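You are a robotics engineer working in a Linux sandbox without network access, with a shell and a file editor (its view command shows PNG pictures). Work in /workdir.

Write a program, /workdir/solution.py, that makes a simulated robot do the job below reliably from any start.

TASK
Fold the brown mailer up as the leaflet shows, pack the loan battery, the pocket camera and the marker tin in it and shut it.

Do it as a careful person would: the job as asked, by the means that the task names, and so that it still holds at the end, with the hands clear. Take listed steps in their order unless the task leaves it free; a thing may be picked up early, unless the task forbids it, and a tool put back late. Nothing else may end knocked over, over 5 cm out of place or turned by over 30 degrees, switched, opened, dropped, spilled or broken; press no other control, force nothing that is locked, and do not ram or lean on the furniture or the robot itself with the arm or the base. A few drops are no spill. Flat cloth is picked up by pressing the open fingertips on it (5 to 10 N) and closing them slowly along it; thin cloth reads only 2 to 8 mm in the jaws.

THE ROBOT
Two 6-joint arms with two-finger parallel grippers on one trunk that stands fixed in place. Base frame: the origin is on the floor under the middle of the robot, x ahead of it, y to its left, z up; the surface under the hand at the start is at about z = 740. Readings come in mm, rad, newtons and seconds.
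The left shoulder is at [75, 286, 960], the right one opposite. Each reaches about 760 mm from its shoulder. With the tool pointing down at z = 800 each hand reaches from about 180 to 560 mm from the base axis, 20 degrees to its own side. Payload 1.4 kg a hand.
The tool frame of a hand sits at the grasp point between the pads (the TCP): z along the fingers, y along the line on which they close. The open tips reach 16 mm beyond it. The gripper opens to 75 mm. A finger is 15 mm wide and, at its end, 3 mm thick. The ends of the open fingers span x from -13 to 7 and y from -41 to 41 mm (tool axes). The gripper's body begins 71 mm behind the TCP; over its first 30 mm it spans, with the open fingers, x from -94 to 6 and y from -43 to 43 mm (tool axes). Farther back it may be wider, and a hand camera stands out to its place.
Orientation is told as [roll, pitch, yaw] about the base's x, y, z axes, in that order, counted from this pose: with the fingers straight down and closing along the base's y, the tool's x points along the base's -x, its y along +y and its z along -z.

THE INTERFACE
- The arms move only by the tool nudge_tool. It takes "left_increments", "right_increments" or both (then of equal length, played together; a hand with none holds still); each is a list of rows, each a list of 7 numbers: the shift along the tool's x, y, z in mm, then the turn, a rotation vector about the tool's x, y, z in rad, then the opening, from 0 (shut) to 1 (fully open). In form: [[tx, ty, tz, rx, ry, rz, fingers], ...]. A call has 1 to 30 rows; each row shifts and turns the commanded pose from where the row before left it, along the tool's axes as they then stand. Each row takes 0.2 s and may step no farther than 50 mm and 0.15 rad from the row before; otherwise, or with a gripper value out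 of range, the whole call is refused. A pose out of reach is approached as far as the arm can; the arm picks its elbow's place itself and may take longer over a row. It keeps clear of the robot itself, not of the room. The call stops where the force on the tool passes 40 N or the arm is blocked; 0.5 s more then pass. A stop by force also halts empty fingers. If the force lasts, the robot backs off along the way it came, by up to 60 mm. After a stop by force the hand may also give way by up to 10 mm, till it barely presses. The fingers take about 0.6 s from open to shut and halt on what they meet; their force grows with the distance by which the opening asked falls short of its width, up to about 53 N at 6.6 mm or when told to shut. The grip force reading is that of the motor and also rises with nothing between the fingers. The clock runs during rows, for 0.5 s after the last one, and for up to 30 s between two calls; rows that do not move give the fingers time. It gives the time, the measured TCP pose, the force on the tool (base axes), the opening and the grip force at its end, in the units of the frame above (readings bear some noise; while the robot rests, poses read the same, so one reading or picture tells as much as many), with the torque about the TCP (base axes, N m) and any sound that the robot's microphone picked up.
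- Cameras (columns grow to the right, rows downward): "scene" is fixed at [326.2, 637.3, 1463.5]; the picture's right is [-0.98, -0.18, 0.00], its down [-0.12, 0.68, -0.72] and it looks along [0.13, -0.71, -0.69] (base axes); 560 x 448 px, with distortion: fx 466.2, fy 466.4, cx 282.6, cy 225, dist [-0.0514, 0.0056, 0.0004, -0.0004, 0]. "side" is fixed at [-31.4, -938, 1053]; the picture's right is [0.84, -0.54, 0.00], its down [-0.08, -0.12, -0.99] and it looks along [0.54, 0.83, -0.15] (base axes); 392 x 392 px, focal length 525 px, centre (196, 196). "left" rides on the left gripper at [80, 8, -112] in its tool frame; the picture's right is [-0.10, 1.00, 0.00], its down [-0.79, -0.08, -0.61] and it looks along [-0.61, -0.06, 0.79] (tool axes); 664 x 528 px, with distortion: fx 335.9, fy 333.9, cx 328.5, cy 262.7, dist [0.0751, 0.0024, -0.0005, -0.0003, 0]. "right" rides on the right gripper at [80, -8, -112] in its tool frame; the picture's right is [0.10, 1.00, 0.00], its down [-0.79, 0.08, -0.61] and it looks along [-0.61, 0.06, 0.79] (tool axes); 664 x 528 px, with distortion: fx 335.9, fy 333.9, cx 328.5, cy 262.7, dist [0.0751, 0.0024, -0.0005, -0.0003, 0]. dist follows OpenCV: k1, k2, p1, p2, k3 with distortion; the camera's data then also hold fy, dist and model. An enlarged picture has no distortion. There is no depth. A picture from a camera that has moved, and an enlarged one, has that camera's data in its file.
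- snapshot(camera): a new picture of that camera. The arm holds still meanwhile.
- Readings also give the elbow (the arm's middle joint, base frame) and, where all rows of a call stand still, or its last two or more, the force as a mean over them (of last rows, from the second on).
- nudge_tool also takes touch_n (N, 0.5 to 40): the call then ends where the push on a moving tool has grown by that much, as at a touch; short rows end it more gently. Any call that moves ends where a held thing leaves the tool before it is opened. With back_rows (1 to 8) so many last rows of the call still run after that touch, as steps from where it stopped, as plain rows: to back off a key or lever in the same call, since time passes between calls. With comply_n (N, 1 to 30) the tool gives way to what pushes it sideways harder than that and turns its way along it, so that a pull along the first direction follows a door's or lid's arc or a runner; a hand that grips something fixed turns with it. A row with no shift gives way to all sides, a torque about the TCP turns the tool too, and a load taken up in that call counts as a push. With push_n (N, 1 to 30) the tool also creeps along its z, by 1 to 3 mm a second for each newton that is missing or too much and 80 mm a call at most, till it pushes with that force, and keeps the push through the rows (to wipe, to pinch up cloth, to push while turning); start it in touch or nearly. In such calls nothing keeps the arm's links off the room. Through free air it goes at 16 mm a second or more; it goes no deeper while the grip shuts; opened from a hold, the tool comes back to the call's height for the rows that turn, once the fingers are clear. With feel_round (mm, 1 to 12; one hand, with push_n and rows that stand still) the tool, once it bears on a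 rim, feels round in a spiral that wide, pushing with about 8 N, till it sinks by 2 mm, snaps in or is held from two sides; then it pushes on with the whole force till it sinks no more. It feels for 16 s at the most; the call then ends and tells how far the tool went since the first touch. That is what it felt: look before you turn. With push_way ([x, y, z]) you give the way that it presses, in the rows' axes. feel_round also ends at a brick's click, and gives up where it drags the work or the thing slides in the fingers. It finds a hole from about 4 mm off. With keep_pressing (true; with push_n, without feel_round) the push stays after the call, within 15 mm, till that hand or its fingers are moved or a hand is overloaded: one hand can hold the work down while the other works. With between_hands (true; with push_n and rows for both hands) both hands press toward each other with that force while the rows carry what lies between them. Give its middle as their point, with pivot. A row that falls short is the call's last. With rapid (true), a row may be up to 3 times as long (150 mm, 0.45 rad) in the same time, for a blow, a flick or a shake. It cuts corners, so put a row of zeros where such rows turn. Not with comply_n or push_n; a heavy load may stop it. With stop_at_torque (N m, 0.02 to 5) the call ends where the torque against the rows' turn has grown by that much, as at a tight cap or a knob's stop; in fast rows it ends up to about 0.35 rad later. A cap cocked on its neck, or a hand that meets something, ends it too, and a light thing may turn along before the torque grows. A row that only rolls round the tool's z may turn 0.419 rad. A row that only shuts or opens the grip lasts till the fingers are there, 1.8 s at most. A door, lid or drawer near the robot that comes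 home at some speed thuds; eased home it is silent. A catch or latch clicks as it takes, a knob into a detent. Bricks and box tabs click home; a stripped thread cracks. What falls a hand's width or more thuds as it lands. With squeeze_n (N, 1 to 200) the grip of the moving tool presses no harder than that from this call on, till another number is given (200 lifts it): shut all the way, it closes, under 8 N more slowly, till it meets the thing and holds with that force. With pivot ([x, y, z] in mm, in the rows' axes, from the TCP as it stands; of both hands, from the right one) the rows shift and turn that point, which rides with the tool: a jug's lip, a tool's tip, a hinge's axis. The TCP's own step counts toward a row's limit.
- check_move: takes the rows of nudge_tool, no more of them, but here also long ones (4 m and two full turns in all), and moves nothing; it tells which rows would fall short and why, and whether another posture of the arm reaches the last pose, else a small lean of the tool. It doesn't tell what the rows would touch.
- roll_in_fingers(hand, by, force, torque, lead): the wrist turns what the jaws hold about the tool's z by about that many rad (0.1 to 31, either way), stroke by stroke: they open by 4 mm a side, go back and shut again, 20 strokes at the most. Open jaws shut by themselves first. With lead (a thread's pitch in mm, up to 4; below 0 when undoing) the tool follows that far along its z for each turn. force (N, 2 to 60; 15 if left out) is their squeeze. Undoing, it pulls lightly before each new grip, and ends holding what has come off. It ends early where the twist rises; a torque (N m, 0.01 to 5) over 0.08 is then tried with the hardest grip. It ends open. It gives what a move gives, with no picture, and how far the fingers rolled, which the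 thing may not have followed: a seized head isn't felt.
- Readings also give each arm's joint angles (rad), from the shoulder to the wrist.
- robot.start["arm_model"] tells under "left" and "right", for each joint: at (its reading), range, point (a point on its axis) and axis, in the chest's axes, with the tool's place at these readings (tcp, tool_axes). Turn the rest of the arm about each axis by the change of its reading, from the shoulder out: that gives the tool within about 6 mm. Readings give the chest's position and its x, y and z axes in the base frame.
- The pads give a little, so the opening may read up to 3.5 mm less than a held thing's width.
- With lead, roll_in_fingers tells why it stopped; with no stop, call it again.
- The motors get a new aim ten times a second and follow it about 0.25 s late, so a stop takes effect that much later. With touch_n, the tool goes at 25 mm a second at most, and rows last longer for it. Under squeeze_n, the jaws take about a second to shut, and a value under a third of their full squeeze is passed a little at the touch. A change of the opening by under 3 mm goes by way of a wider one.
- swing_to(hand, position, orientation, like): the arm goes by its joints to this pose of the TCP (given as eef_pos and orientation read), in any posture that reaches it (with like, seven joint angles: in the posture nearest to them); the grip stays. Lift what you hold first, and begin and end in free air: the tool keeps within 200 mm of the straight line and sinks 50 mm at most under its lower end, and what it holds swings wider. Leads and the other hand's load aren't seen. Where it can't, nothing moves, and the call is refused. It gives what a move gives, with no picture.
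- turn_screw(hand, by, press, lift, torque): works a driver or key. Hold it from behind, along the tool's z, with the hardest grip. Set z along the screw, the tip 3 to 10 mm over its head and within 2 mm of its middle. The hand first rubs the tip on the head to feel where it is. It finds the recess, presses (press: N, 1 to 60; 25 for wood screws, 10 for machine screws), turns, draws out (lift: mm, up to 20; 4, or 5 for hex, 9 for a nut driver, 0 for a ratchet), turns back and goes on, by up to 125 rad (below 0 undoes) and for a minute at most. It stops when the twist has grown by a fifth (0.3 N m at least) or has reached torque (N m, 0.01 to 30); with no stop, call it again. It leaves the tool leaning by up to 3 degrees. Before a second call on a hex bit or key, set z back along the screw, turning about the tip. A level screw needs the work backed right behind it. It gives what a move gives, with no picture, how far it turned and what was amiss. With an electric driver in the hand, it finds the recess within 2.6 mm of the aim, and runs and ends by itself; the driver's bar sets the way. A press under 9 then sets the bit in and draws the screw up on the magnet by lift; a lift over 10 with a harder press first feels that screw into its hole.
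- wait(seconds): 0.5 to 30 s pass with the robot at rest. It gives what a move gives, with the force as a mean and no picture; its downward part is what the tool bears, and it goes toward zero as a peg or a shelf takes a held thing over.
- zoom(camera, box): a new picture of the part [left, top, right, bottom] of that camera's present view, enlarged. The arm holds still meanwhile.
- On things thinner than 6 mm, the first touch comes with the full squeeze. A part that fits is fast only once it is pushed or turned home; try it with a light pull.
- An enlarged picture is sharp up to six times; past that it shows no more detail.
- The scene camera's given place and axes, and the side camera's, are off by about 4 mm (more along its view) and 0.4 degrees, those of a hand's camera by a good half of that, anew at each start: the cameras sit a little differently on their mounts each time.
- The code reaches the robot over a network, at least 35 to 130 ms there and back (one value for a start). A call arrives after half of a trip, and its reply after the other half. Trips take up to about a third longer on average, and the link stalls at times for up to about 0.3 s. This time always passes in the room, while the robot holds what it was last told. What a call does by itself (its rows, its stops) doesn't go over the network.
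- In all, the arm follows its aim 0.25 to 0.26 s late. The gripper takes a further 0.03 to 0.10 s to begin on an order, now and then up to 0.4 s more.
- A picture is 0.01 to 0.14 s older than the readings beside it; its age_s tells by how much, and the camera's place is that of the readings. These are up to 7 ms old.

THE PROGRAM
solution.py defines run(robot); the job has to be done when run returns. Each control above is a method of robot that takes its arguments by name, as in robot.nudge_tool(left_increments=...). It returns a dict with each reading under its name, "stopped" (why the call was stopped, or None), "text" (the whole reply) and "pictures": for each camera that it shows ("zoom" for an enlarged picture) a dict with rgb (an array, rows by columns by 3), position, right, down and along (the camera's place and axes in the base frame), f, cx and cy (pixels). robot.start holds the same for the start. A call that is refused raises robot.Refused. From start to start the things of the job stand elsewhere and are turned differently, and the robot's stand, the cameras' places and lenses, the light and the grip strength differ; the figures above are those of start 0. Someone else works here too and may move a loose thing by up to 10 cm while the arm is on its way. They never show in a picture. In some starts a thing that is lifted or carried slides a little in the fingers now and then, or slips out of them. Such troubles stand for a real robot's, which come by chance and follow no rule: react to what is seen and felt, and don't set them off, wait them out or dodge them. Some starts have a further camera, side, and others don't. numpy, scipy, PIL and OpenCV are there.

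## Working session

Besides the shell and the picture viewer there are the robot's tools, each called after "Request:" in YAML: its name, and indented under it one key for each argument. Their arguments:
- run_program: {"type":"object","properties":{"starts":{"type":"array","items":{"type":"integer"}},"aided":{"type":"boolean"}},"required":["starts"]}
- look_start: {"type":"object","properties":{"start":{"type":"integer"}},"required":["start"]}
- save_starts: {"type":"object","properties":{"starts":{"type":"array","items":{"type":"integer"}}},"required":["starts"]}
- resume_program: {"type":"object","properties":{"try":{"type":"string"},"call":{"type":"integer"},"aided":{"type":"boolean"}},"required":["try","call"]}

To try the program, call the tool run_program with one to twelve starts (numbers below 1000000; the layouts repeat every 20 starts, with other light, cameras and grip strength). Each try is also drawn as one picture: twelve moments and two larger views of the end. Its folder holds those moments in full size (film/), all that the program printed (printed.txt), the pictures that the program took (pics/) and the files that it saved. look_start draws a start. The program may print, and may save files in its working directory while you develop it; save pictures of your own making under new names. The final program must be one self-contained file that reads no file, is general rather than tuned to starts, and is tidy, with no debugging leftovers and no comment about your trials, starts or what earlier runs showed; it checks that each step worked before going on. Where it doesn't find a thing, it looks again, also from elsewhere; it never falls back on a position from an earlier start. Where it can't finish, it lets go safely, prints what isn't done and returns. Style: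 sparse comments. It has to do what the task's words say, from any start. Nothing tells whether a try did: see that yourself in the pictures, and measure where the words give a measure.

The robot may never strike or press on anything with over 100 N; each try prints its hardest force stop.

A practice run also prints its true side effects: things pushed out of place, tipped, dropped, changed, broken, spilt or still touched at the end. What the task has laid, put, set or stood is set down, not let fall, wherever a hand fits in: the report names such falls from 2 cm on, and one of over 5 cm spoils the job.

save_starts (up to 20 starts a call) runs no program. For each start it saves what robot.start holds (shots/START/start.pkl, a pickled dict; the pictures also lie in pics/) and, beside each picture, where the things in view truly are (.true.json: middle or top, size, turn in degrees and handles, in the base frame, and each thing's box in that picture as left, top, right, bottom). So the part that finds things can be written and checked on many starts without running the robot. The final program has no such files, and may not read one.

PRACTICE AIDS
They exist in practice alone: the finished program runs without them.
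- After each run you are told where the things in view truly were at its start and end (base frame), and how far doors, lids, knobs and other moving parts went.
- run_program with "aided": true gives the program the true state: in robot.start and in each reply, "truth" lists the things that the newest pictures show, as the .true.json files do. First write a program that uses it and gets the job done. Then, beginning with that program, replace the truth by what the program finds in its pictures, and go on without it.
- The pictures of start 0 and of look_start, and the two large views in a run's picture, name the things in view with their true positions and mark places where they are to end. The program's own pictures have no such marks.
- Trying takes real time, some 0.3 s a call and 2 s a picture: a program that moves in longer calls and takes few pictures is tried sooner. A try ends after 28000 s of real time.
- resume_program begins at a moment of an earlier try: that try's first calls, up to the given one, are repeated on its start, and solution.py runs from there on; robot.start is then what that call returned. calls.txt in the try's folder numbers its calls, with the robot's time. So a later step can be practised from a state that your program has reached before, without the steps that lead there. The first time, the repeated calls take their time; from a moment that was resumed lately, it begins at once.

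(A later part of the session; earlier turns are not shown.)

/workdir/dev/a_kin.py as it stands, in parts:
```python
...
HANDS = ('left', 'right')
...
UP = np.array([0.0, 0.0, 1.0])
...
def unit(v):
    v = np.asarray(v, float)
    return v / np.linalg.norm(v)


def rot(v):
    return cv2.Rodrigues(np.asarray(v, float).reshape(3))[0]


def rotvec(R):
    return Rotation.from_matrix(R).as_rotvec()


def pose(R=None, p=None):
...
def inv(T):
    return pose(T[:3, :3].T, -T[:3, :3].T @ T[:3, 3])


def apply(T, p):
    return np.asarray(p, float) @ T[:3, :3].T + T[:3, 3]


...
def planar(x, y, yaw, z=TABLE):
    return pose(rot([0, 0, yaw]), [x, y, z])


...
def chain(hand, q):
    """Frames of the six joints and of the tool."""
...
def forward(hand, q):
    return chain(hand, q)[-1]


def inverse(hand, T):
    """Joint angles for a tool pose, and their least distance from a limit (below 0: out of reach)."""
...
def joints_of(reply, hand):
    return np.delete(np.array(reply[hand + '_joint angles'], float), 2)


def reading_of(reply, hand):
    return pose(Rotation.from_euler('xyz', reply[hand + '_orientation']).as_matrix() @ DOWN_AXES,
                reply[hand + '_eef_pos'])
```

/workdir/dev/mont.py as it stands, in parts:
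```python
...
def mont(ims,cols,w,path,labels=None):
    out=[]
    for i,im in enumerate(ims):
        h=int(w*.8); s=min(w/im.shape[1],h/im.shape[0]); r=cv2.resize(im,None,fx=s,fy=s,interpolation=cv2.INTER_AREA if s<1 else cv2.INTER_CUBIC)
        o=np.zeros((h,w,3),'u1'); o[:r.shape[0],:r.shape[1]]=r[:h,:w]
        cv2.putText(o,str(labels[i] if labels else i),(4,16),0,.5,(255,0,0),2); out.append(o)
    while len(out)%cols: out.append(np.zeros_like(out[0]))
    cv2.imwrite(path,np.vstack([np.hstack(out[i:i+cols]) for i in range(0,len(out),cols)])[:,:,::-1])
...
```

View /workdir/pics/m.png

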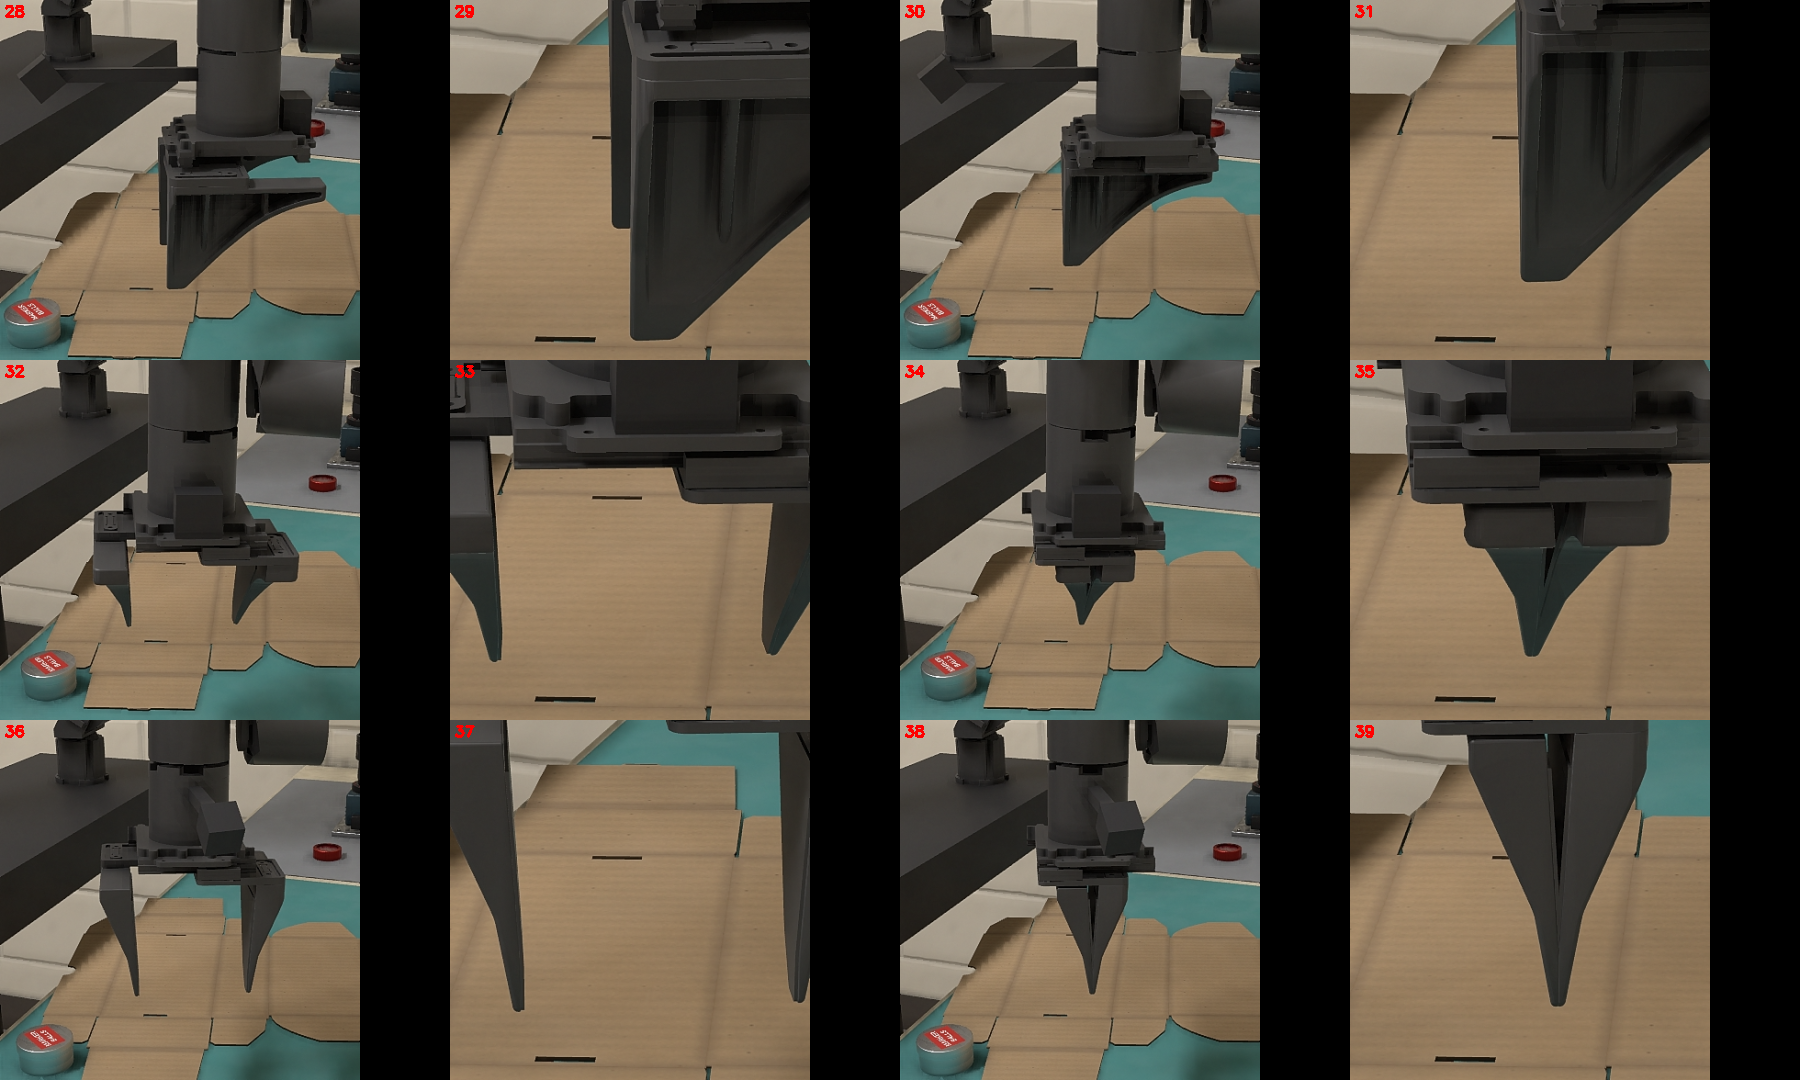

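```bash
cd /workdir; cat > dev/c1.py <<'E'
from a_kin import *
import pickle,sys
np.set_printoptions(precision=2,suppress=True,linewidth=170)
HALF=np.array([(0,-102.7),(10.5,-102.7),(93.4,-102.7),(93.4,-101),(116,-99.5),(140.5,-85),(140.5,-58),(136,-53.2),(136,-51.5),(147.7,-51.5),(147.7,-49),(152.6,-48),(203.5,-45.5),(203.5,-10),
 (203.5,10),(203.5,45.5),(152.6,48),(147.7,49),(147.7,51.5),(136,51.5),(136,53.2),(140.5,58),(140.5,85),(116,99.5),(93.4,101),(87.4,104),(96,106),(107,113),(116,123),(124,134),(131.5,147),(131.5,182),(87.4,197),(87.4,202.2),(83,202.2),(83,231),(81,239),(74,246.5),(65,249),(0,249)],float)
SEG=[1,3,4,5,8,11,12,14,15,18,21,22,23,29,30,31,34,38]
def samples(H,step=5):
    P=[];N=[];S=[]
    for i in SEG:
        a,b=H[i],H[i+1]; L=np.linalg.norm(b-a); d=(b-a)/L; n=np.array([d[1],-d[0]]); k=max(1,int((L-5)/step))
        for t in 2.5+(np.arange(k)+.5)/k*(L-5):
            for s in (1,-1):
                p=a+d*t; P.append([s*p[0],p[1],1.6]); N.append([s*n[0],n[1],0]); S.append(i)
    return np.array(P),np.array(N),np.array(S)
def K_of(p): return np.r_[p['f'],p.get('fy',p['f']),p['cx'],p['cy'],(p['dist'][:4] if 'dist' in p else np.zeros(4))]
def proj(K,X):
    x,y=X[...,0]/X[...,2],X[...,1]/X[...,2]; r=x*x+y*y; d=1+K[4]*r+K[5]*r*r
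    return np.stack([K[0]*(x*d+2*K[6]*x*y+K[7]*(r+2*x*x))+K[2],K[1]*(y*d+K[6]*(r+2*y*y)+2*K[7]*x*y)+K[3]],-1)
def campose(p):
    u,_,v=np.linalg.svd(np.column_stack([p['right'],p['down'],p['along']])); return pose(u@v,p['position'])
def delta(x): return pose(rot(x[3:6]),x[:3])
def find(img,K,T,P,N,rng):
    X=apply(T,P); uv=proj(K,X); uv2=proj(K,apply(T,P+N*.5)); tg=proj(K,apply(T,P+np.cross(N,UP)*.5))-uv
    n=np.stack([tg[:,1],-tg[:,0]],1); n/=np.linalg.norm(n,axis=1)[:,None]; n*=np.sign(((uv2-uv)*n).sum(1))[:,None]
    ts=np.arange(-rng-4,rng+4.01,.5); G=uv[:,None]+n[:,None]*ts[None,:,None]
    t=np.stack([-n[:,1],n[:,0]],1)[:,None]
    pr=sum(cv2.remap(img,(G+k*t)[...,0].astype('f4'),(G+k*t)[...,1].astype('f4'),cv2.INTER_LINEAR) for k in (-1,0,1))/3+1
    R=pr[...,0]; g=R[:,6:-10]-R[:,10:-6]; rg=np.log(pr[...,0]/pr[...,1])
    ok=(rg[:,:-16]-rg[:,16:]>.25)&(pr[:,16:,1]>20)&(pr[:,16:,1]>pr[:,16:,0]*1.03)&(R[:,:-16]>R[:,16:]*1.2)
    sc=g*ok; j=sc.argmax(1); i=np.arange(len(P)); good=(sc[i,j]>8)&(j>0)&(j<g.shape[1]-1)&(X[:,2]>20)&(abs(X[:,0])<1.1*X[:,2])&(abs(X[:,1])<X[:,2])
    jj=np.clip(j,1,g.shape[1]-2); a,b,c=g[i,jj-1],g[i,jj],g[i,jj+1]; o=np.clip(.5*(a-c)/np.minimum(a-2*b+c,-1e-3),-1,1)
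    return good,uv+n*(ts[8:-8][jj]+.5*o)[:,None],n
def fit(pic,T):
    img=pic['rgb'].astype('f4'); K=K_of(pic); P,N,S=samples(HALF)
    for rng in (50,40,25,12,6,3,3):
        g,m,n=find(img,K,T,P,N,rng)
        f=lambda x:np.r_[((proj(K,apply(delta(x)@T,P[g]))-m[g])*n[g]).sum(1),x[:3]*rng/100,x[3:]*rng*2]
        T=delta(least_squares(f,np.zeros(6),loss='cauchy',f_scale=rng/6,x_scale=[1,1,1,.005,.005,.005]).x)@T
    r=((proj(K,apply(T,P[g]))-m[g])*n[g]).sum(1)
    return T,(P[g],N[g],S[g],m[g],n[g]),r
if __name__=='__main__':
  from mont import mont
  for run in sys.argv[1:]:
    L=pickle.load(open(f'../runs/{run}/log.pkl','rb')); out=[];ims=[]
    for e in L:
        if e['cam'] not in HANDS: continue
        m=[t for t in L[0]['truth'] if t['name']=='brown mailer'][0]; M=planar(*m['centre'][:2],np.radians(m['yaw']))
        C=campose(e['pic']); T,obs,r=fit(e['pic'],inv(C)@M); Ct=M@inv(T)
        h=e['cam'];E=reading_of(e['reply'],h); Et=Ct@inv(C)@E
        print(h,len(r),'%.2f'%np.median(abs(r)),Et[:3,3]-E[:3,3],np.degrees(rotvec(Et[:3,:3]@E[:3,:3].T)),joints_of(e['reply'],h),E[:3,3]-e['cmd'][h][:3,3])
        out.append(dict(h=h,T=T,obs=obs,q=joints_of(e['reply'],h),E=E,C=C,M=M,K=K_of(e['pic']),med=np.median(abs(r)),cmd=e['cmd'][h]))
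        im=e['pic']['rgb'].copy()
        for p in proj(K_of(e['pic']),apply(T,samples(HALF)[0])): cv2.circle(im,tuple(np.clip(p,-99,999).round().astype(int)),1,(255,0,0),-1)
        ims.append(im)
    pickle.dump(out,open(f'fit_{run}.pkl','wb'))
  mont(ims[::3][:8],4,400,'../pics/m.png')
E
cd dev; python3 c1.py 004_start16 | head -0; python3 c1.py 004_start16 >/dev/null;  python3 c1.py 004_start1
```

```text
left 121 0.11 [ 2.64  5.45 -2.94] [ 3.05 -0.45 -0.68] [ 0.65  0.86  1.05  1.03  1.4  -0.19] [0.41 1.87 2.32]
left 121 0.19 [ 0.64  4.67 -6.49] [ 3.02 -0.25 -1.12] [0.54 0.4  1.6  0.93 1.39 1.65] [ 0.19 -0.59 -1.84]
left 124 0.12 [ 2.74  5.39 -5.32] [ 3.43 -0.62 -1.02] [0.68 0.95 0.96 1.17 1.47 1.33] [1.69 0.39 2.38]
left 135 0.12 [ 3.17  5.42 -3.79] [ 3.42 -0.61 -0.57] [0.76 0.43 1.57 0.87 1.69 1.15] [ 1.23  0.26 -2.26]
left 109 0.19 [ 1.5   2.09 -6.13] [ 3.15  0.23 -0.73] [0.41 0.75 1.55 0.58 1.12 1.16] [-2.01  1.48  1.16]
left 57 0.14 [ 0.27  3.74 -7.3 ] [ 3.06 -0.52 -1.55] [0.41 0.96 1.12 1.17 1.07 1.81] [0.41 0.81 0.71]
left 77 0.16 [ 2.51  7.18 -4.39] [ 2.82 -0.58 -0.63] [ 0.69  0.62  1.61  0.7   1.31 -1.14] [ 0.57  1.44 -2.83]
left 149 0.12 [ 3.38  6.   -2.16] [ 3.08 -0.62 -0.72] [0.76 0.59 1.26 1.07 1.66 0.29] [ 0.14  0.09 -2.25]
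left 126 0.12 [ 3.28  5.4  -3.59] [ 3.44 -0.78 -0.95] [0.8  0.8  1.1  1.15 1.76 1.41] [-0.49  1.48  2.26]
left 106 0.15 [ 2.02  5.   -6.53] [ 3.21 -0.31 -0.44] [0.6  0.51 2.01 0.17 1.4  1.22] [ 0.14  0.23 -1.62]
left 132 0.10 [ 5.2   6.16 -0.1 ] [ 2.86 -1.07 -1.01] [ 0.93  0.77  1.18  1.15  1.84 -0.17] [ 0.7  -0.27  0.95]
left 115 0.11 [ 1.16  2.88 -4.26] [ 3.15 -0.44 -0.86] [ 0.61  0.81  1.05  1.08  1.23 -0.39] [-0.64  0.38  0.78]
left 83 0.20 [ 5.    7.31 -0.97] [ 3.39 -1.06 -0.47] [ 1.02  0.55  1.97  0.16  1.91 -1.1 ] [ 0.55  0.8  -1.91]
left 116 0.14 [ 1.4   4.26 -3.88] [ 3.04 -0.36 -0.86] [ 0.59  0.85  1.13  0.96  1.27 -0.1 ] [ 1.68 -0.01  1.78]
right 87 0.13 [ 2.34  7.15 -3.13] [-0.07 -2.28  0.39] [0.77 1.05 0.9  1.23 1.75 0.02] [-2.04  0.11  0.52]
right 122 0.22 [ 1.07  1.9  -3.95] [-0.98 -2.67  0.44] [0.41 0.6  1.54 0.94 1.31 1.4 ] [-0.81  0.22 -2.49]
right 68 0.11 [-0.15  6.74 -0.65] [-0.07 -2.27  0.09] [ 0.81  0.78  1.42  0.87  1.79 -1.25] [-1.18 -1.14  1.85]
right 131 0.20 [ 1.82  5.8  -1.65] [-0.21 -2.35  0.42] [0.65 0.59 1.25 1.2  1.6  0.12] [-1.37 -0.35 -1.55]
right 113 0.13 [ 2.46  3.7  -1.48] [-0.14 -2.71  0.55] [0.72 0.73 1.35 1.18 1.89 1.74] [ 0.5  -0.31  2.29]
right 101 0.16 [-0.16  0.66 -3.12] [-1.54 -2.72  0.37] [0.24 0.61 1.48 0.99 1.36 1.58] [-1.41 -1.27 -1.86]
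right 89 0.07 [ 1.5   4.88 -3.22] [-0.74 -2.4   0.13] [ 0.46  0.75  1.09  1.3   1.24 -1.  ] [-0.11 -0.32  1.82]
right 103 0.08 [-0.32  2.48 -1.46] [-1.26 -2.79  0.18] [0.41 0.37 1.8  0.74 1.45 1.91] [-0.02  0.6  -0.77]
right 91 0.11 [1.77 6.53 1.43] [-0.63 -2.11 -0.05] [ 0.66  0.49  1.75  0.57  1.57 -0.72] [-0.81 -0.98  2.  ]
right 108 0.22 [ 0.59  1.19 -3.75] [-1.11 -2.64  0.47] [0.32 0.69 1.58 0.81 1.26 1.37] [-0.64  0.24  0.79]
right 129 0.25 [ 3.4   2.74 -1.36] [-0.41 -2.35  0.09] [0.58 0.55 1.51 0.93 1.54 0.71] [ 1.02 -1.29 -3.54]
right 139 0.15 [ 1.5   4.48 -2.35] [-0.55 -2.49  0.44] [ 0.49  0.48  1.45  1.13  1.39 -0.45] [-0.59  0.69 -3.08]
right 74 0.09 [ 0.94  6.72 -1.81] [-0.21 -2.25  0.17] [ 0.76  0.84  1.23  1.01  1.61 -0.94] [-1.66 -0.29  2.48]
right 73 0.12 [0.07 6.79 0.91] [ 0.05 -2.07 -0.23] [ 0.92  0.65  1.82  0.34  1.98 -0.89] [-0.35 -0.27 -2.28]Exception ignored on flushing sys.stdout:
BrokenPipeError: [Errno 32] Broken pipe
```

View /workdir/pics/m.png

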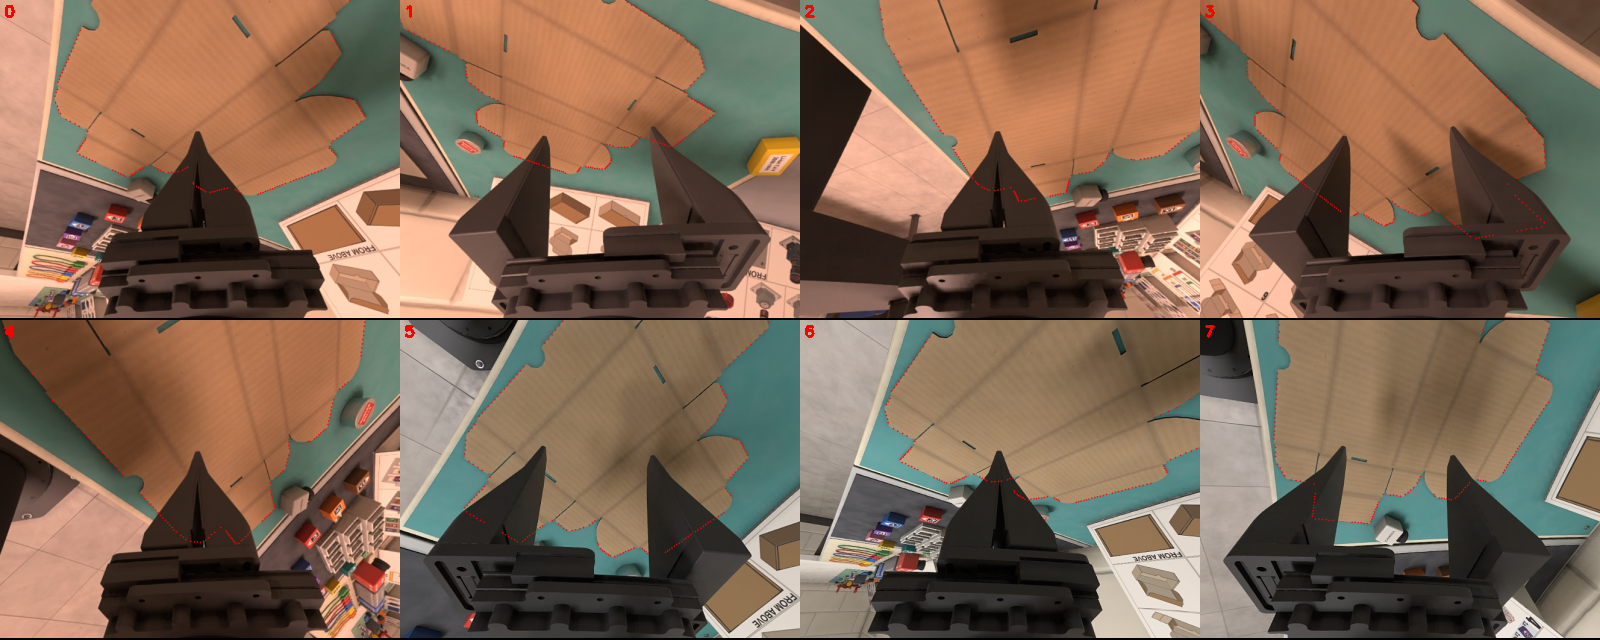

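```bash
cd /workdir/dev; cat > c2.py <<'E'
from c1 import *
def grav(h,q):
    F=chain(h,q); ms=[(1,[0,0,132],1.2),(2,[120,0,55],.9),(3,[20,0,-50],.45),(4,[0,0,-20],.35),(5,[0,0,-70],.7)]
    ax=[2,1,1,1,0,2]; sg=[-SIDE[h],1,1,1,SIDE[h],SIDE[h]]; t=np.zeros(6)
    for i in range(6):
        for k,c,m in ms:
            if k>=i: t[i]+=sg[i]*F[i][:3,ax[i]]@np.cross(apply(F[k],c)-F[i][:3,3],[0,0,-9.81*m])/1000
    return t
for run in ('004_start1','004_start16'):
  D=pickle.load(open(f'fit_{run}.pkl','rb'))
  for d in D:
      d['qi']=inverse(d['h'],d['E'])[0]; d['g']=grav(d['h'],d['q']); d['s']=inverse(d['h'],d['cmd'])[0]-d['qi']; d['X']=inv(d['E'])@d['C']; d['qq']=(d['q']+d['qi'])/2
  for use in ('o','oc','ocb','ocs','ocbs','ocbsk'):
    def model(x,d):
        y=x[3:].reshape(2,-1)[HANDS.index(d['h'])]
        q=d['q']+y[:6]+('c' in use)*y[6:12]*(d['g']-[0,6,3.5,0,0,0])*.01+('b' in use)*y[12:18]*np.tanh(d['s']/.002)*.1+('s' in use)*y[18:24]*(d['q']-[.6,.7,1.4,.9,1.57,0])
        B=delta(y[30:36]*[100,100,100,1,1,1]*.1) if 'k' in use else np.eye(4); c=pose(None,[60,300*SIDE[d['h']],960])
        return c@B@inv(c)@forward(d['h'],q),D[0 if d['h']=='left' else -1]['X']@delta(y[24:30]*[100,100,100,.2,.2,.2])
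    def res(x):
        M=D[0]['M']@planar(x[0]*20,x[1]*20,x[2]*.2,0); r=[]
        for d in D:
            E,X=model(x,d); Et=M@inv(d['T'])@inv(X); r.append(np.r_[Et[:3,3]-E[:3,3],200*rotvec(Et[:3,:3]@E[:3,:3].T)])
        return np.r_[np.ravel(r),x*10]
    s=least_squares(res,np.zeros(3+72)); r=s.fun[:6*len(D)].reshape(-1,6); print(run,use,'rms',np.sqrt((r**2).mean(0)))
    if use in('oc','ocbs'):
        for y in s.x[3:].reshape(2,-1): print('    o',np.degrees(y[:6]),'c',np.degrees(y[6:12])*.01,'b',np.degrees(y[12:18])*.1,'s',y[18:24]*100,'X',y[24:27]*100,np.degrees(y[27:30]*.2))
print(np.degrees([d['s'] for d in D[:8]]))
E
python3 c2.py
```

```text
004_start1 o rms [0.74 0.62 0.79 0.69 0.71 0.67]
004_start1 oc rms [0.73 0.63 0.71 0.7  0.68 0.67]
    o [-0.33  0.72 -0.33  1.4   2.68 -0.41] c [-0.   -0.04 -0.01  0.03 -0.    0.  ] b [ 0. -0. -0. -0.  0. -0.] s [ 0. -0.  0. -0. -0.  0.] X [-1.04 -0.12 -0.78] [-0.04  0.01  0.04]
    o [ 1.75 -0.45  0.42 -1.86  1.83 -0.13] c [0.   0.06 0.   0.01 0.   0.  ] b [-0.  0.  0. -0. -0. -0.] s [-0. -0. -0. -0. -0.  0.] X [-2.03 -0.82  2.93] [-0.06  0.16  0.21]
004_start1 ocb rms [0.66 0.58 0.71 0.7  0.64 0.56]
004_start1 ocs rms [0.69 0.61 0.69 0.67 0.58 0.63]
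004_start1 ocbs rms [0.65 0.58 0.68 0.66 0.57 0.55]
    o [-0.12  0.89 -1.05  1.71  2.66 -0.46] c [-0.    0.02  0.01  0.01  0.    0.  ] b [-0.15 -0.02  0.04  0.07  0.02 -0.02] s [-0.26 -0.44 -0.01 -0.82 -0.32 -0.03] X [-1.06 -0.04 -0.77] [-0.05  0.02  0.04]
    o [ 1.54 -0.55  0.45 -1.6   1.82 -0.11] c [-0.    0.01  0.01  0.01  0.   -0.  ] b [-0.05 -0.03 -0.01 -0.01  0.02  0.05] s [ 0.51  1.2   0.05 -0.62 -0.65 -0.29] X [-2.08 -1.98  4.21] [-0.03  0.15  0.2 ]
004_start1 ocbsk rms [0.48 0.58 0.51 0.56 0.48 0.41]
004_start16 o rms [1.12 0.78 1.28 1.14 0.87 0.9 ]
004_start16 oc rms [1.12 0.79 1.28 1.1  0.81 0.91]
    o [ 0.86  0.19  0.21 -0.39 -0.26 -4.89] c [-0.    0.    0.05  0.03 -0.    0.  ] b [ 0.  0. -0. -0. -0. -0.] s [0. 0. 0. 0. 0. 0.] X [ 2.19 -1.85  5.41] [ 0.18 -0.03  0.12]
    o [ 0.85  0.1   0.02  1.57  4.39 -2.26] c [-0.   -0.03  0.01  0.05 -0.01  0.  ] b [-0. -0.  0. -0.  0.  0.] s [ 0.  0.  0. -0. -0.  0.] X [-4.18 -1.11 -1.98] [0.29 0.04 0.05]
004_start16 ocb rms [1.02 0.77 1.2  1.07 0.77 0.62]
004_start16 ocs rms [1.06 0.68 1.27 0.98 0.64 0.68]
004_start16 ocbs rms [1.   0.62 1.15 0.94 0.6  0.62]
    o [ 0.4   0.47 -0.3  -0.09 -0.18 -5.33] c [-0.    0.03  0.05  0.01  0.    0.  ] b [-0.12 -0.1  -0.16 -0.18 -0.08  0.01] s [-0.13 -0.19  0.1  -0.25  0.85 -0.12] X [ 1.88 -1.72  5.28] [ 0.12 -0.01  0.16]
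    o [ 0.78  0.56 -1.29  2.29  4.51 -2.33] c [0.   0.02 0.02 0.01 0.   0.  ] b [-0.13 -0.05  0.08  0.2  -0.11  0.06] s [-0.77  0.08  0.46 -1.39  0.5  -0.31] X [-3.82 -1.54 -0.94] [0.29 0.1  0.09]
004_start16 ocbsk rms [0.99 0.61 0.69 0.86 0.52 0.49]
[[ 0.15 -0.02  0.38 -0.2  -0.4  -0.22]
 [-0.13 -0.52  0.41 -0.29 -0.29  0.37]
 [ 0.05 -0.51  0.39 -0.14  0.02 -0.57]
 [-0.14  0.41 -0.41  0.41 -0.33  0.16]
 [-0.31 -0.13  0.39 -0.63 -0.49 -0.17]
 [ 0.12  0.13 -0.16  0.4  -0.19  0.27]
 [ 0.04 -0.29  0.22 -0.23  0.16 -0.19]
 [-0.21  0.47 -0.56  0.56 -0.01  0.29]]
```

```bash
cd /workdir/dev; cat > c3.py <<'E'
from c1 import *
ims=[];out=[]
y,z=np.meshgrid(np.arange(-60,60,.25),np.arange(26,-40,-.25))
for s in range(20):
    st=pickle.load(open(f'../shots/{s}/start.pkl','rb'))
    for h in HANDS:
        p=st['pictures'][h]; X=inv(reading_of(st,h))@campose(p)
        uv=proj(K_of(p),apply(inv(X),np.stack([0*y+6,y,z],-1))).astype('f4')
        im=cv2.remap(p['rgb'],uv[...,0],uv[...,1],cv2.INTER_CUBIC)
        if s in(0,3,5,9,13,15):
            im=im.copy(); im[40,:]=255; im[:,90]=255; im[:,390]=255; ims.append(im)
        out.append(X[:3,3]*[1,SIDE[h],1])
        if s<3: print(st[h+'_grip_width'])
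print(np.mean(out,0),np.std(out,0))
cv2.imwrite('../pics/m.png',np.vstack([np.hstack(ims[i:i+4]) for i in (0,4,8)])[:,:,::-1])
E
python3 c3.py
```

```text
75.1
74.7
75.1
74.7
74.5
74.9
[  79.6     7.72 -111.51] [0.81 0.71 0.58]
```

View /workdir/pics/m.png

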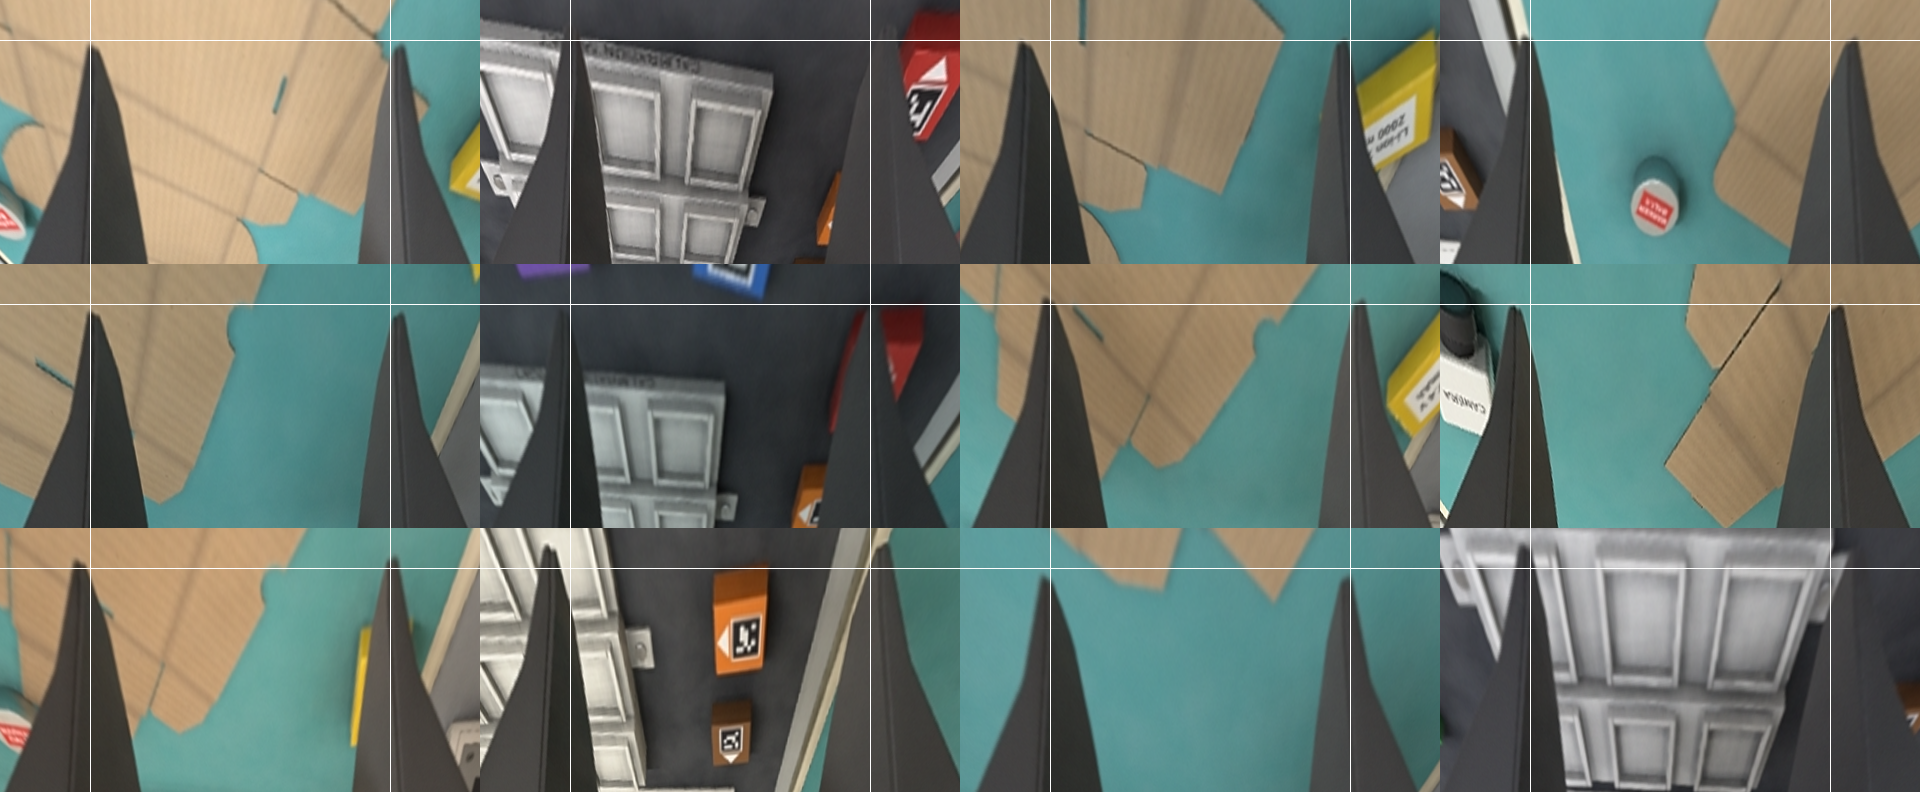

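```bash
cd /workdir/dev; cat > c4.py <<'E'
from c1 import *
# outline residuals
res={}
for run in ('004_start1','004_start16'):
  for d in pickle.load(open(f'fit_{run}.pkl','rb')):
    P,N,S,m,n=d['obs']; u=proj(d['K'],apply(d['T'],P)); sc=((proj(d['K'],apply(d['T'],P+N))-u)*n).sum(1); e=((m-u)*n).sum(1)/sc
    for p,s,v in zip(P,S,e): res.setdefault(s,[]).append((np.linalg.norm([abs(p[0])-HALF[s][0],p[1]-HALF[s][1]])/np.linalg.norm(HALF[s+1]-HALF[s]),v))
for s in sorted(res):
    a=np.array(res[s]); a=a[abs(a[:,1])<1.5]; print(HALF[s],HALF[s+1],len(a),np.polyval(np.polyfit(a[:,0],a[:,1],1),[0,1]) if a[:,0].std()>.01 else np.median(a[:,1]))
# fingers
def fpts(w,g):
    P=[];N=[];
    for s in (1,-1):
        for a,b,k,n in (((6,g[0],12),(6,g[1],-10),10,(0,1,0)),((6,g[2],-16),(6,g[3],-40),8,(0,1,0)),((-10,g[4],12),(-26,g[5],-4),8,(0,-1,0)),((-34,g[6],-12),(-54,g[7],-32),8,(0,-1,0)),((6,.6,g[8]),(6,1.4,g[8]),3,(0,0,1))):
            for t in np.linspace(0,1,k):
                p=np.array(a)*(1-t)+np.array(b)*t; d=np.subtract(b,a)*[1,s,1]; P.append([p[0],s*(p[1]+w/2),p[2]]); N.append([*unit(d),*(np.array(n)*[1,s,1])])
    return np.array(P),np.array(N)
g=np.array([2.5,6.3,8,18.5,0,0,0,0,15.5])
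D=[]
for s in range(20):
    st=pickle.load(open(f'../shots/{s}/start.pkl','rb'))
    for h in HANDS:
        p=st['pictures'][h]; D.append(dict(img=p['rgb'].astype('f4'),K=K_of(p),X=inv(reading_of(st,h))@campose(p),t=np.zeros(3),w=75.,h=h,s=s,wr=st[h+'_grip_width']))
def U(d,P,t): return proj(d['K'],apply(inv(d['X']),P-t))
def meas(d,rng):
    P,N=fpts(d['w'],g); uv=U(d,P,d['t']); tg=U(d,P+N[:,:3],d['t'])-uv; n=np.stack([tg[:,1],-tg[:,0]],1); n/=np.linalg.norm(n,axis=1)[:,None]; n*=np.sign(((U(d,P+N[:,3:],d['t'])-uv)*n).sum(1))[:,None]
    ts=np.arange(-rng-1,rng+1.01,.25); G=(uv[:,None]+n[:,None]*ts[None,:,None]).astype('f4'); pr=cv2.remap(d['img'],G[...,0],G[...,1],cv2.INTER_CUBIC).max(2)
    gr=(pr[:,8:]-pr[:,:-8]); j=gr.argmax(1); return gr.max(1)>25,uv+n*ts[4:-4][j][:,None],n
def r1(d,t,g): return (((U(d,fpts(d['w'],g)[0],t)-d['m'][1])*d['m'][2]).sum(1))[d['m'][0]]
for rng in (16,12,8,5,3,3,2,2):
    for d in D:
        d['m']=meas(d,rng); d['t']=least_squares(lambda t:np.r_[r1(d,t,g),t*.02],d['t'],loss='cauchy',f_scale=rng/6).x
    G=[d for d in D if d['m'][0].mean()>.7 and np.median(abs(r1(d,d['t'],g)))<rng/3]
    mean=np.mean([d['t'] for d in G],0)
    g=least_squares(lambda g:np.concatenate([r1(d,d['t']-mean*.5,g) for d in G]),g,loss='cauchy',f_scale=rng/6).x
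    print(len(G),mean,g,np.median([np.median(abs(r1(d,d['t'],g))) for d in G]))
print(np.std([d['t'] for d in G],0))
for d in D:
    if d['s'] in (1,16,0,3): print(d['s'],d['h'],d['wr'],d['t'],'cam axes',d['t']@d['X'][:3,:3],np.median(abs(r1(d,d['t'],g))),d['m'][0].mean())
E
python3 c4.py
```

```text
[  10.5 -102.7] [  93.4 -102.7] 656 [ 0.04 -0.08]
[  93.4 -101. ] [116.  -99.5] 126 [0.19 0.12]
[116.  -99.5] [140.5 -85. ] 156 [-0.04  0.22]
[140.5 -85. ] [140.5 -58. ] 146 [0.12 0.13]
[136.  -51.5] [147.7 -51.5] 38 0.18074258738272242
[152.6 -48. ] [203.5 -45.5] 314 [ 0.52 -0.16]
[203.5 -45.5] [203.5 -10. ] 221 [-0.19 -0.17]
[203.5  10. ] [203.5  45.5] 249 [-0.15 -0.19]
[203.5  45.5] [152.6  48. ] 456 [0.06 0.45]
[147.7  51.5] [136.   51.5] 64 0.12858897638401362
[140.5  58. ] [140.5  85. ] 259 [-0.17 -0.15]
[140.5  85. ] [116.   99.5] 273 [ 0.16 -0.28]
[116.   99.5] [ 93.4 101. ] 230 [0.08 0.01]
[124. 134.] [131.5 147. ] 127 [-0.08 -0.07]
[131.5 147. ] [131.5 182. ] 370 [-0.1  -0.18]
[131.5 182. ] [ 87.4 197. ] 483 [0.07 0.61]
[ 83.  202.2] [ 83. 231.] 249 [0.22 0.32]
[ 65. 249.] [  0. 249.] 633 [-0.2  -0.05]
36 [-2.68  0.01  4.11] [ 2.96  6.96  9.26 19.31 -0.15  0.51  1.21  2.88 15.21] 1.5650514112196792
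35 [-1.39  0.15  2.1 ] [ 3.34  7.32  9.56 19.57  0.11  0.87  1.56  3.44 15.93] 0.7574414971457687
36 [-0.73  0.1   1.  ] [ 3.58  7.52  9.77 19.81  0.27  1.01  1.73  3.56 16.03] 0.40583671582236774
35 [-0.35  0.16  0.67] [ 3.68  7.59  9.86 19.88  0.35  1.07  1.82  3.64 15.84] 0.22960954153822116
34 [-0.12  0.17  0.34] [ 3.7   7.62  9.88 19.88  0.38  1.11  1.87  3.68 15.71] 0.14916618372696666
35 [-0.12  0.17  0.22] [ 3.75  7.65  9.9  19.92  0.43  1.13  1.9   3.7  15.66] 0.2258508245612385
35 [-0.07  0.17  0.14] [ 3.76  7.67  9.91 19.93  0.43  1.15  1.93  3.71 15.64] 0.21526933953831928
35 [-0.04  0.17  0.06] [ 3.77  7.67  9.91 19.94  0.45  1.15  1.93  3.72 15.63] 0.22869576666226857
[1.97 1.81 2.92]
0 left 75.1 [ 1.49 -1.26 -1.15] cam axes [-1.4  -0.37 -1.74] 0.2304000599550427 0.9594594594594594
0 right 74.7 [-1.12 -2.25 -1.83] cam axes [-2.35  1.83 -0.89] 0.25161300724433233 0.6891891891891891
1 left 75.1 [ 0.6   0.12 -1.19] cam axes [ 0.07  0.24 -1.31] 0.17492364909868827 0.8513513513513513
1 right 74.7 [-2.17 -0.5   0.52] cam axes [-0.71  1.35  1.7 ] 0.23127145543487337 0.8648648648648649
3 left 75.3 [-1.06  4.08  2.25] cam axes [ 4.16 -0.85  2.18] 0.2705717403690707 0.9054054054054054
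3 right 75.0 [-2.68 -1.84  4.51] cam axes [-2.09 -0.79  5.09] 0.23693996651214816 0.8378378378378378
16 left 74.9 [-1.61  3.33  4.72] cam axes [ 3.46 -1.87  4.52] 0.22768507282063766 0.8918918918918919
16 right 74.9 [ 1.03 -2.92 -3.  ] cam axes [-2.8   0.79 -3.18] 0.2281281935271418 0.918918918918919
```

```bash
cd /workdir/dev; cat > c5.py <<'E'
from c1 import *
import json,glob
def truth(s):
    th={}
    for f in glob.glob(f'../shots/{s}/pics/*.true.json'):
        for t in json.load(open(f))['things']: th[t['name']]=t
    return th
if __name__=='__main__':
 ims=[]
 for s in range(20):
    st=pickle.load(open(f'../shots/{s}/start.pkl','rb')); m=truth(s)['brown mailer']; M=planar(*m['centre'][:2],np.radians(m['yaw']))
    line=str(s)
    for c in ('scene','left'):
        p=st['pictures'][c]; g=np.stack(np.meshgrid(np.arange(-80,80,5.),np.arange(-80,200,5.),[1.6]),-1).reshape(-1,3)
        uv=proj(K_of(p),apply(inv(campose(p))@M,g)).astype('f4'); col=cv2.remap(p['rgb'],uv[None,:,0],uv[None,:,1],1)[0].astype(float)+1
        col=col[col[:,0]>np.percentile(col[:,0],60)]; b=np.median(col,0)
        I=p['rgb'].reshape(-1,3)+1.; t=np.median(I[(I[:,0]<I[:,1]*.85)&(I[:,1]>50)],0)
        line+=f'  {c} {b.astype(int)} {np.log(b[[0,2]]/b[1])} teal {t.astype(int)} {np.log(t[[0,2]]/t[1])}'
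    if s%2: print(line)
    p=st['pictures']['scene']; x,y=np.meshgrid(np.arange(950,100,-2.5),np.arange(550,-550,-2.5),indexing='ij')
    uv=proj(K_of(p),apply(inv(campose(p)),np.stack([x,y,0*x+740],-1))).astype('f4'); im=cv2.remap(p['rgb'],uv[...,0],uv[...,1],1)
    for v in (200,400,600,800): im[int((950-v)/2.5),::3]=255
    for v in (-400,-200,0,200,400): im[::3,int((550-v)/2.5)]=255
    cv2.putText(im,str(s),(4,20),0,.7,(255,0,0),2); ims.append(im)
 cv2.imwrite('../pics/m.png',cv2.resize(np.vstack([np.hstack(ims[i:i+5]) for i in range(0,20,5)])[:,:,::-1],None,fx=.85,fy=.85,interpolation=cv2.INTER_AREA))
E
python3 c5.py
```

```text
1  scene [121 112  91] [ 0.08 -0.21] teal [ 57 104 107] [-0.6   0.03]  left [169 109  74] [ 0.44 -0.39] teal [ 89 111  97] [-0.22 -0.13]
3  scene [150 127  97] [ 0.17 -0.27] teal [ 81 130 126] [-0.47 -0.03]  left [163 143 115] [ 0.13 -0.22] teal [ 82 139 143] [-0.53  0.03]
5  scene [160 133 101] [ 0.18 -0.28] teal [ 81 129 125] [-0.47 -0.03]  left [166 146 115] [ 0.13 -0.24] teal [ 81 138 137] [-0.53 -0.01]
7  scene [158 138 106] [ 0.14 -0.26] teal [ 74 124 121] [-0.52 -0.02]  left [179 159 123] [ 0.12 -0.26] teal [ 90 153 149] [-0.53 -0.03]
9  scene [159 134 104] [ 0.17 -0.25] teal [ 78 127 124] [-0.49 -0.02]  left [178 151 116] [ 0.16 -0.26] teal [ 97 155 152] [-0.47 -0.02]
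11  scene [130 113  89] [ 0.14 -0.24] teal [ 74 125 125] [-0.52  0.  ]  left [160 137 106] [ 0.16 -0.26] teal [ 87 141 139] [-0.48 -0.01]
13  scene [168 140 105] [ 0.18 -0.29] teal [ 87 137 130] [-0.45 -0.05]  left [198 160 119] [ 0.21 -0.3 ] teal [101 156 147] [-0.43 -0.06]
15  scene [152 127 100] [ 0.18 -0.24] teal [ 71 112 111] [-0.46 -0.01]  left [174 148 116] [ 0.16 -0.24] teal [ 85 139 138] [-0.49 -0.01]
17  scene [188 155 110] [ 0.19 -0.34] teal [ 97 149 135] [-0.43 -0.1 ]  left [198 169 124] [ 0.16 -0.31] teal [105 170 159] [-0.48 -0.07]
19  scene [210 184 142] [ 0.13 -0.26] teal [112 185 180] [-0.5  -0.03]  left [161 144 112] [ 0.11 -0.25] teal [ 88 150 148] [-0.53 -0.01]
```

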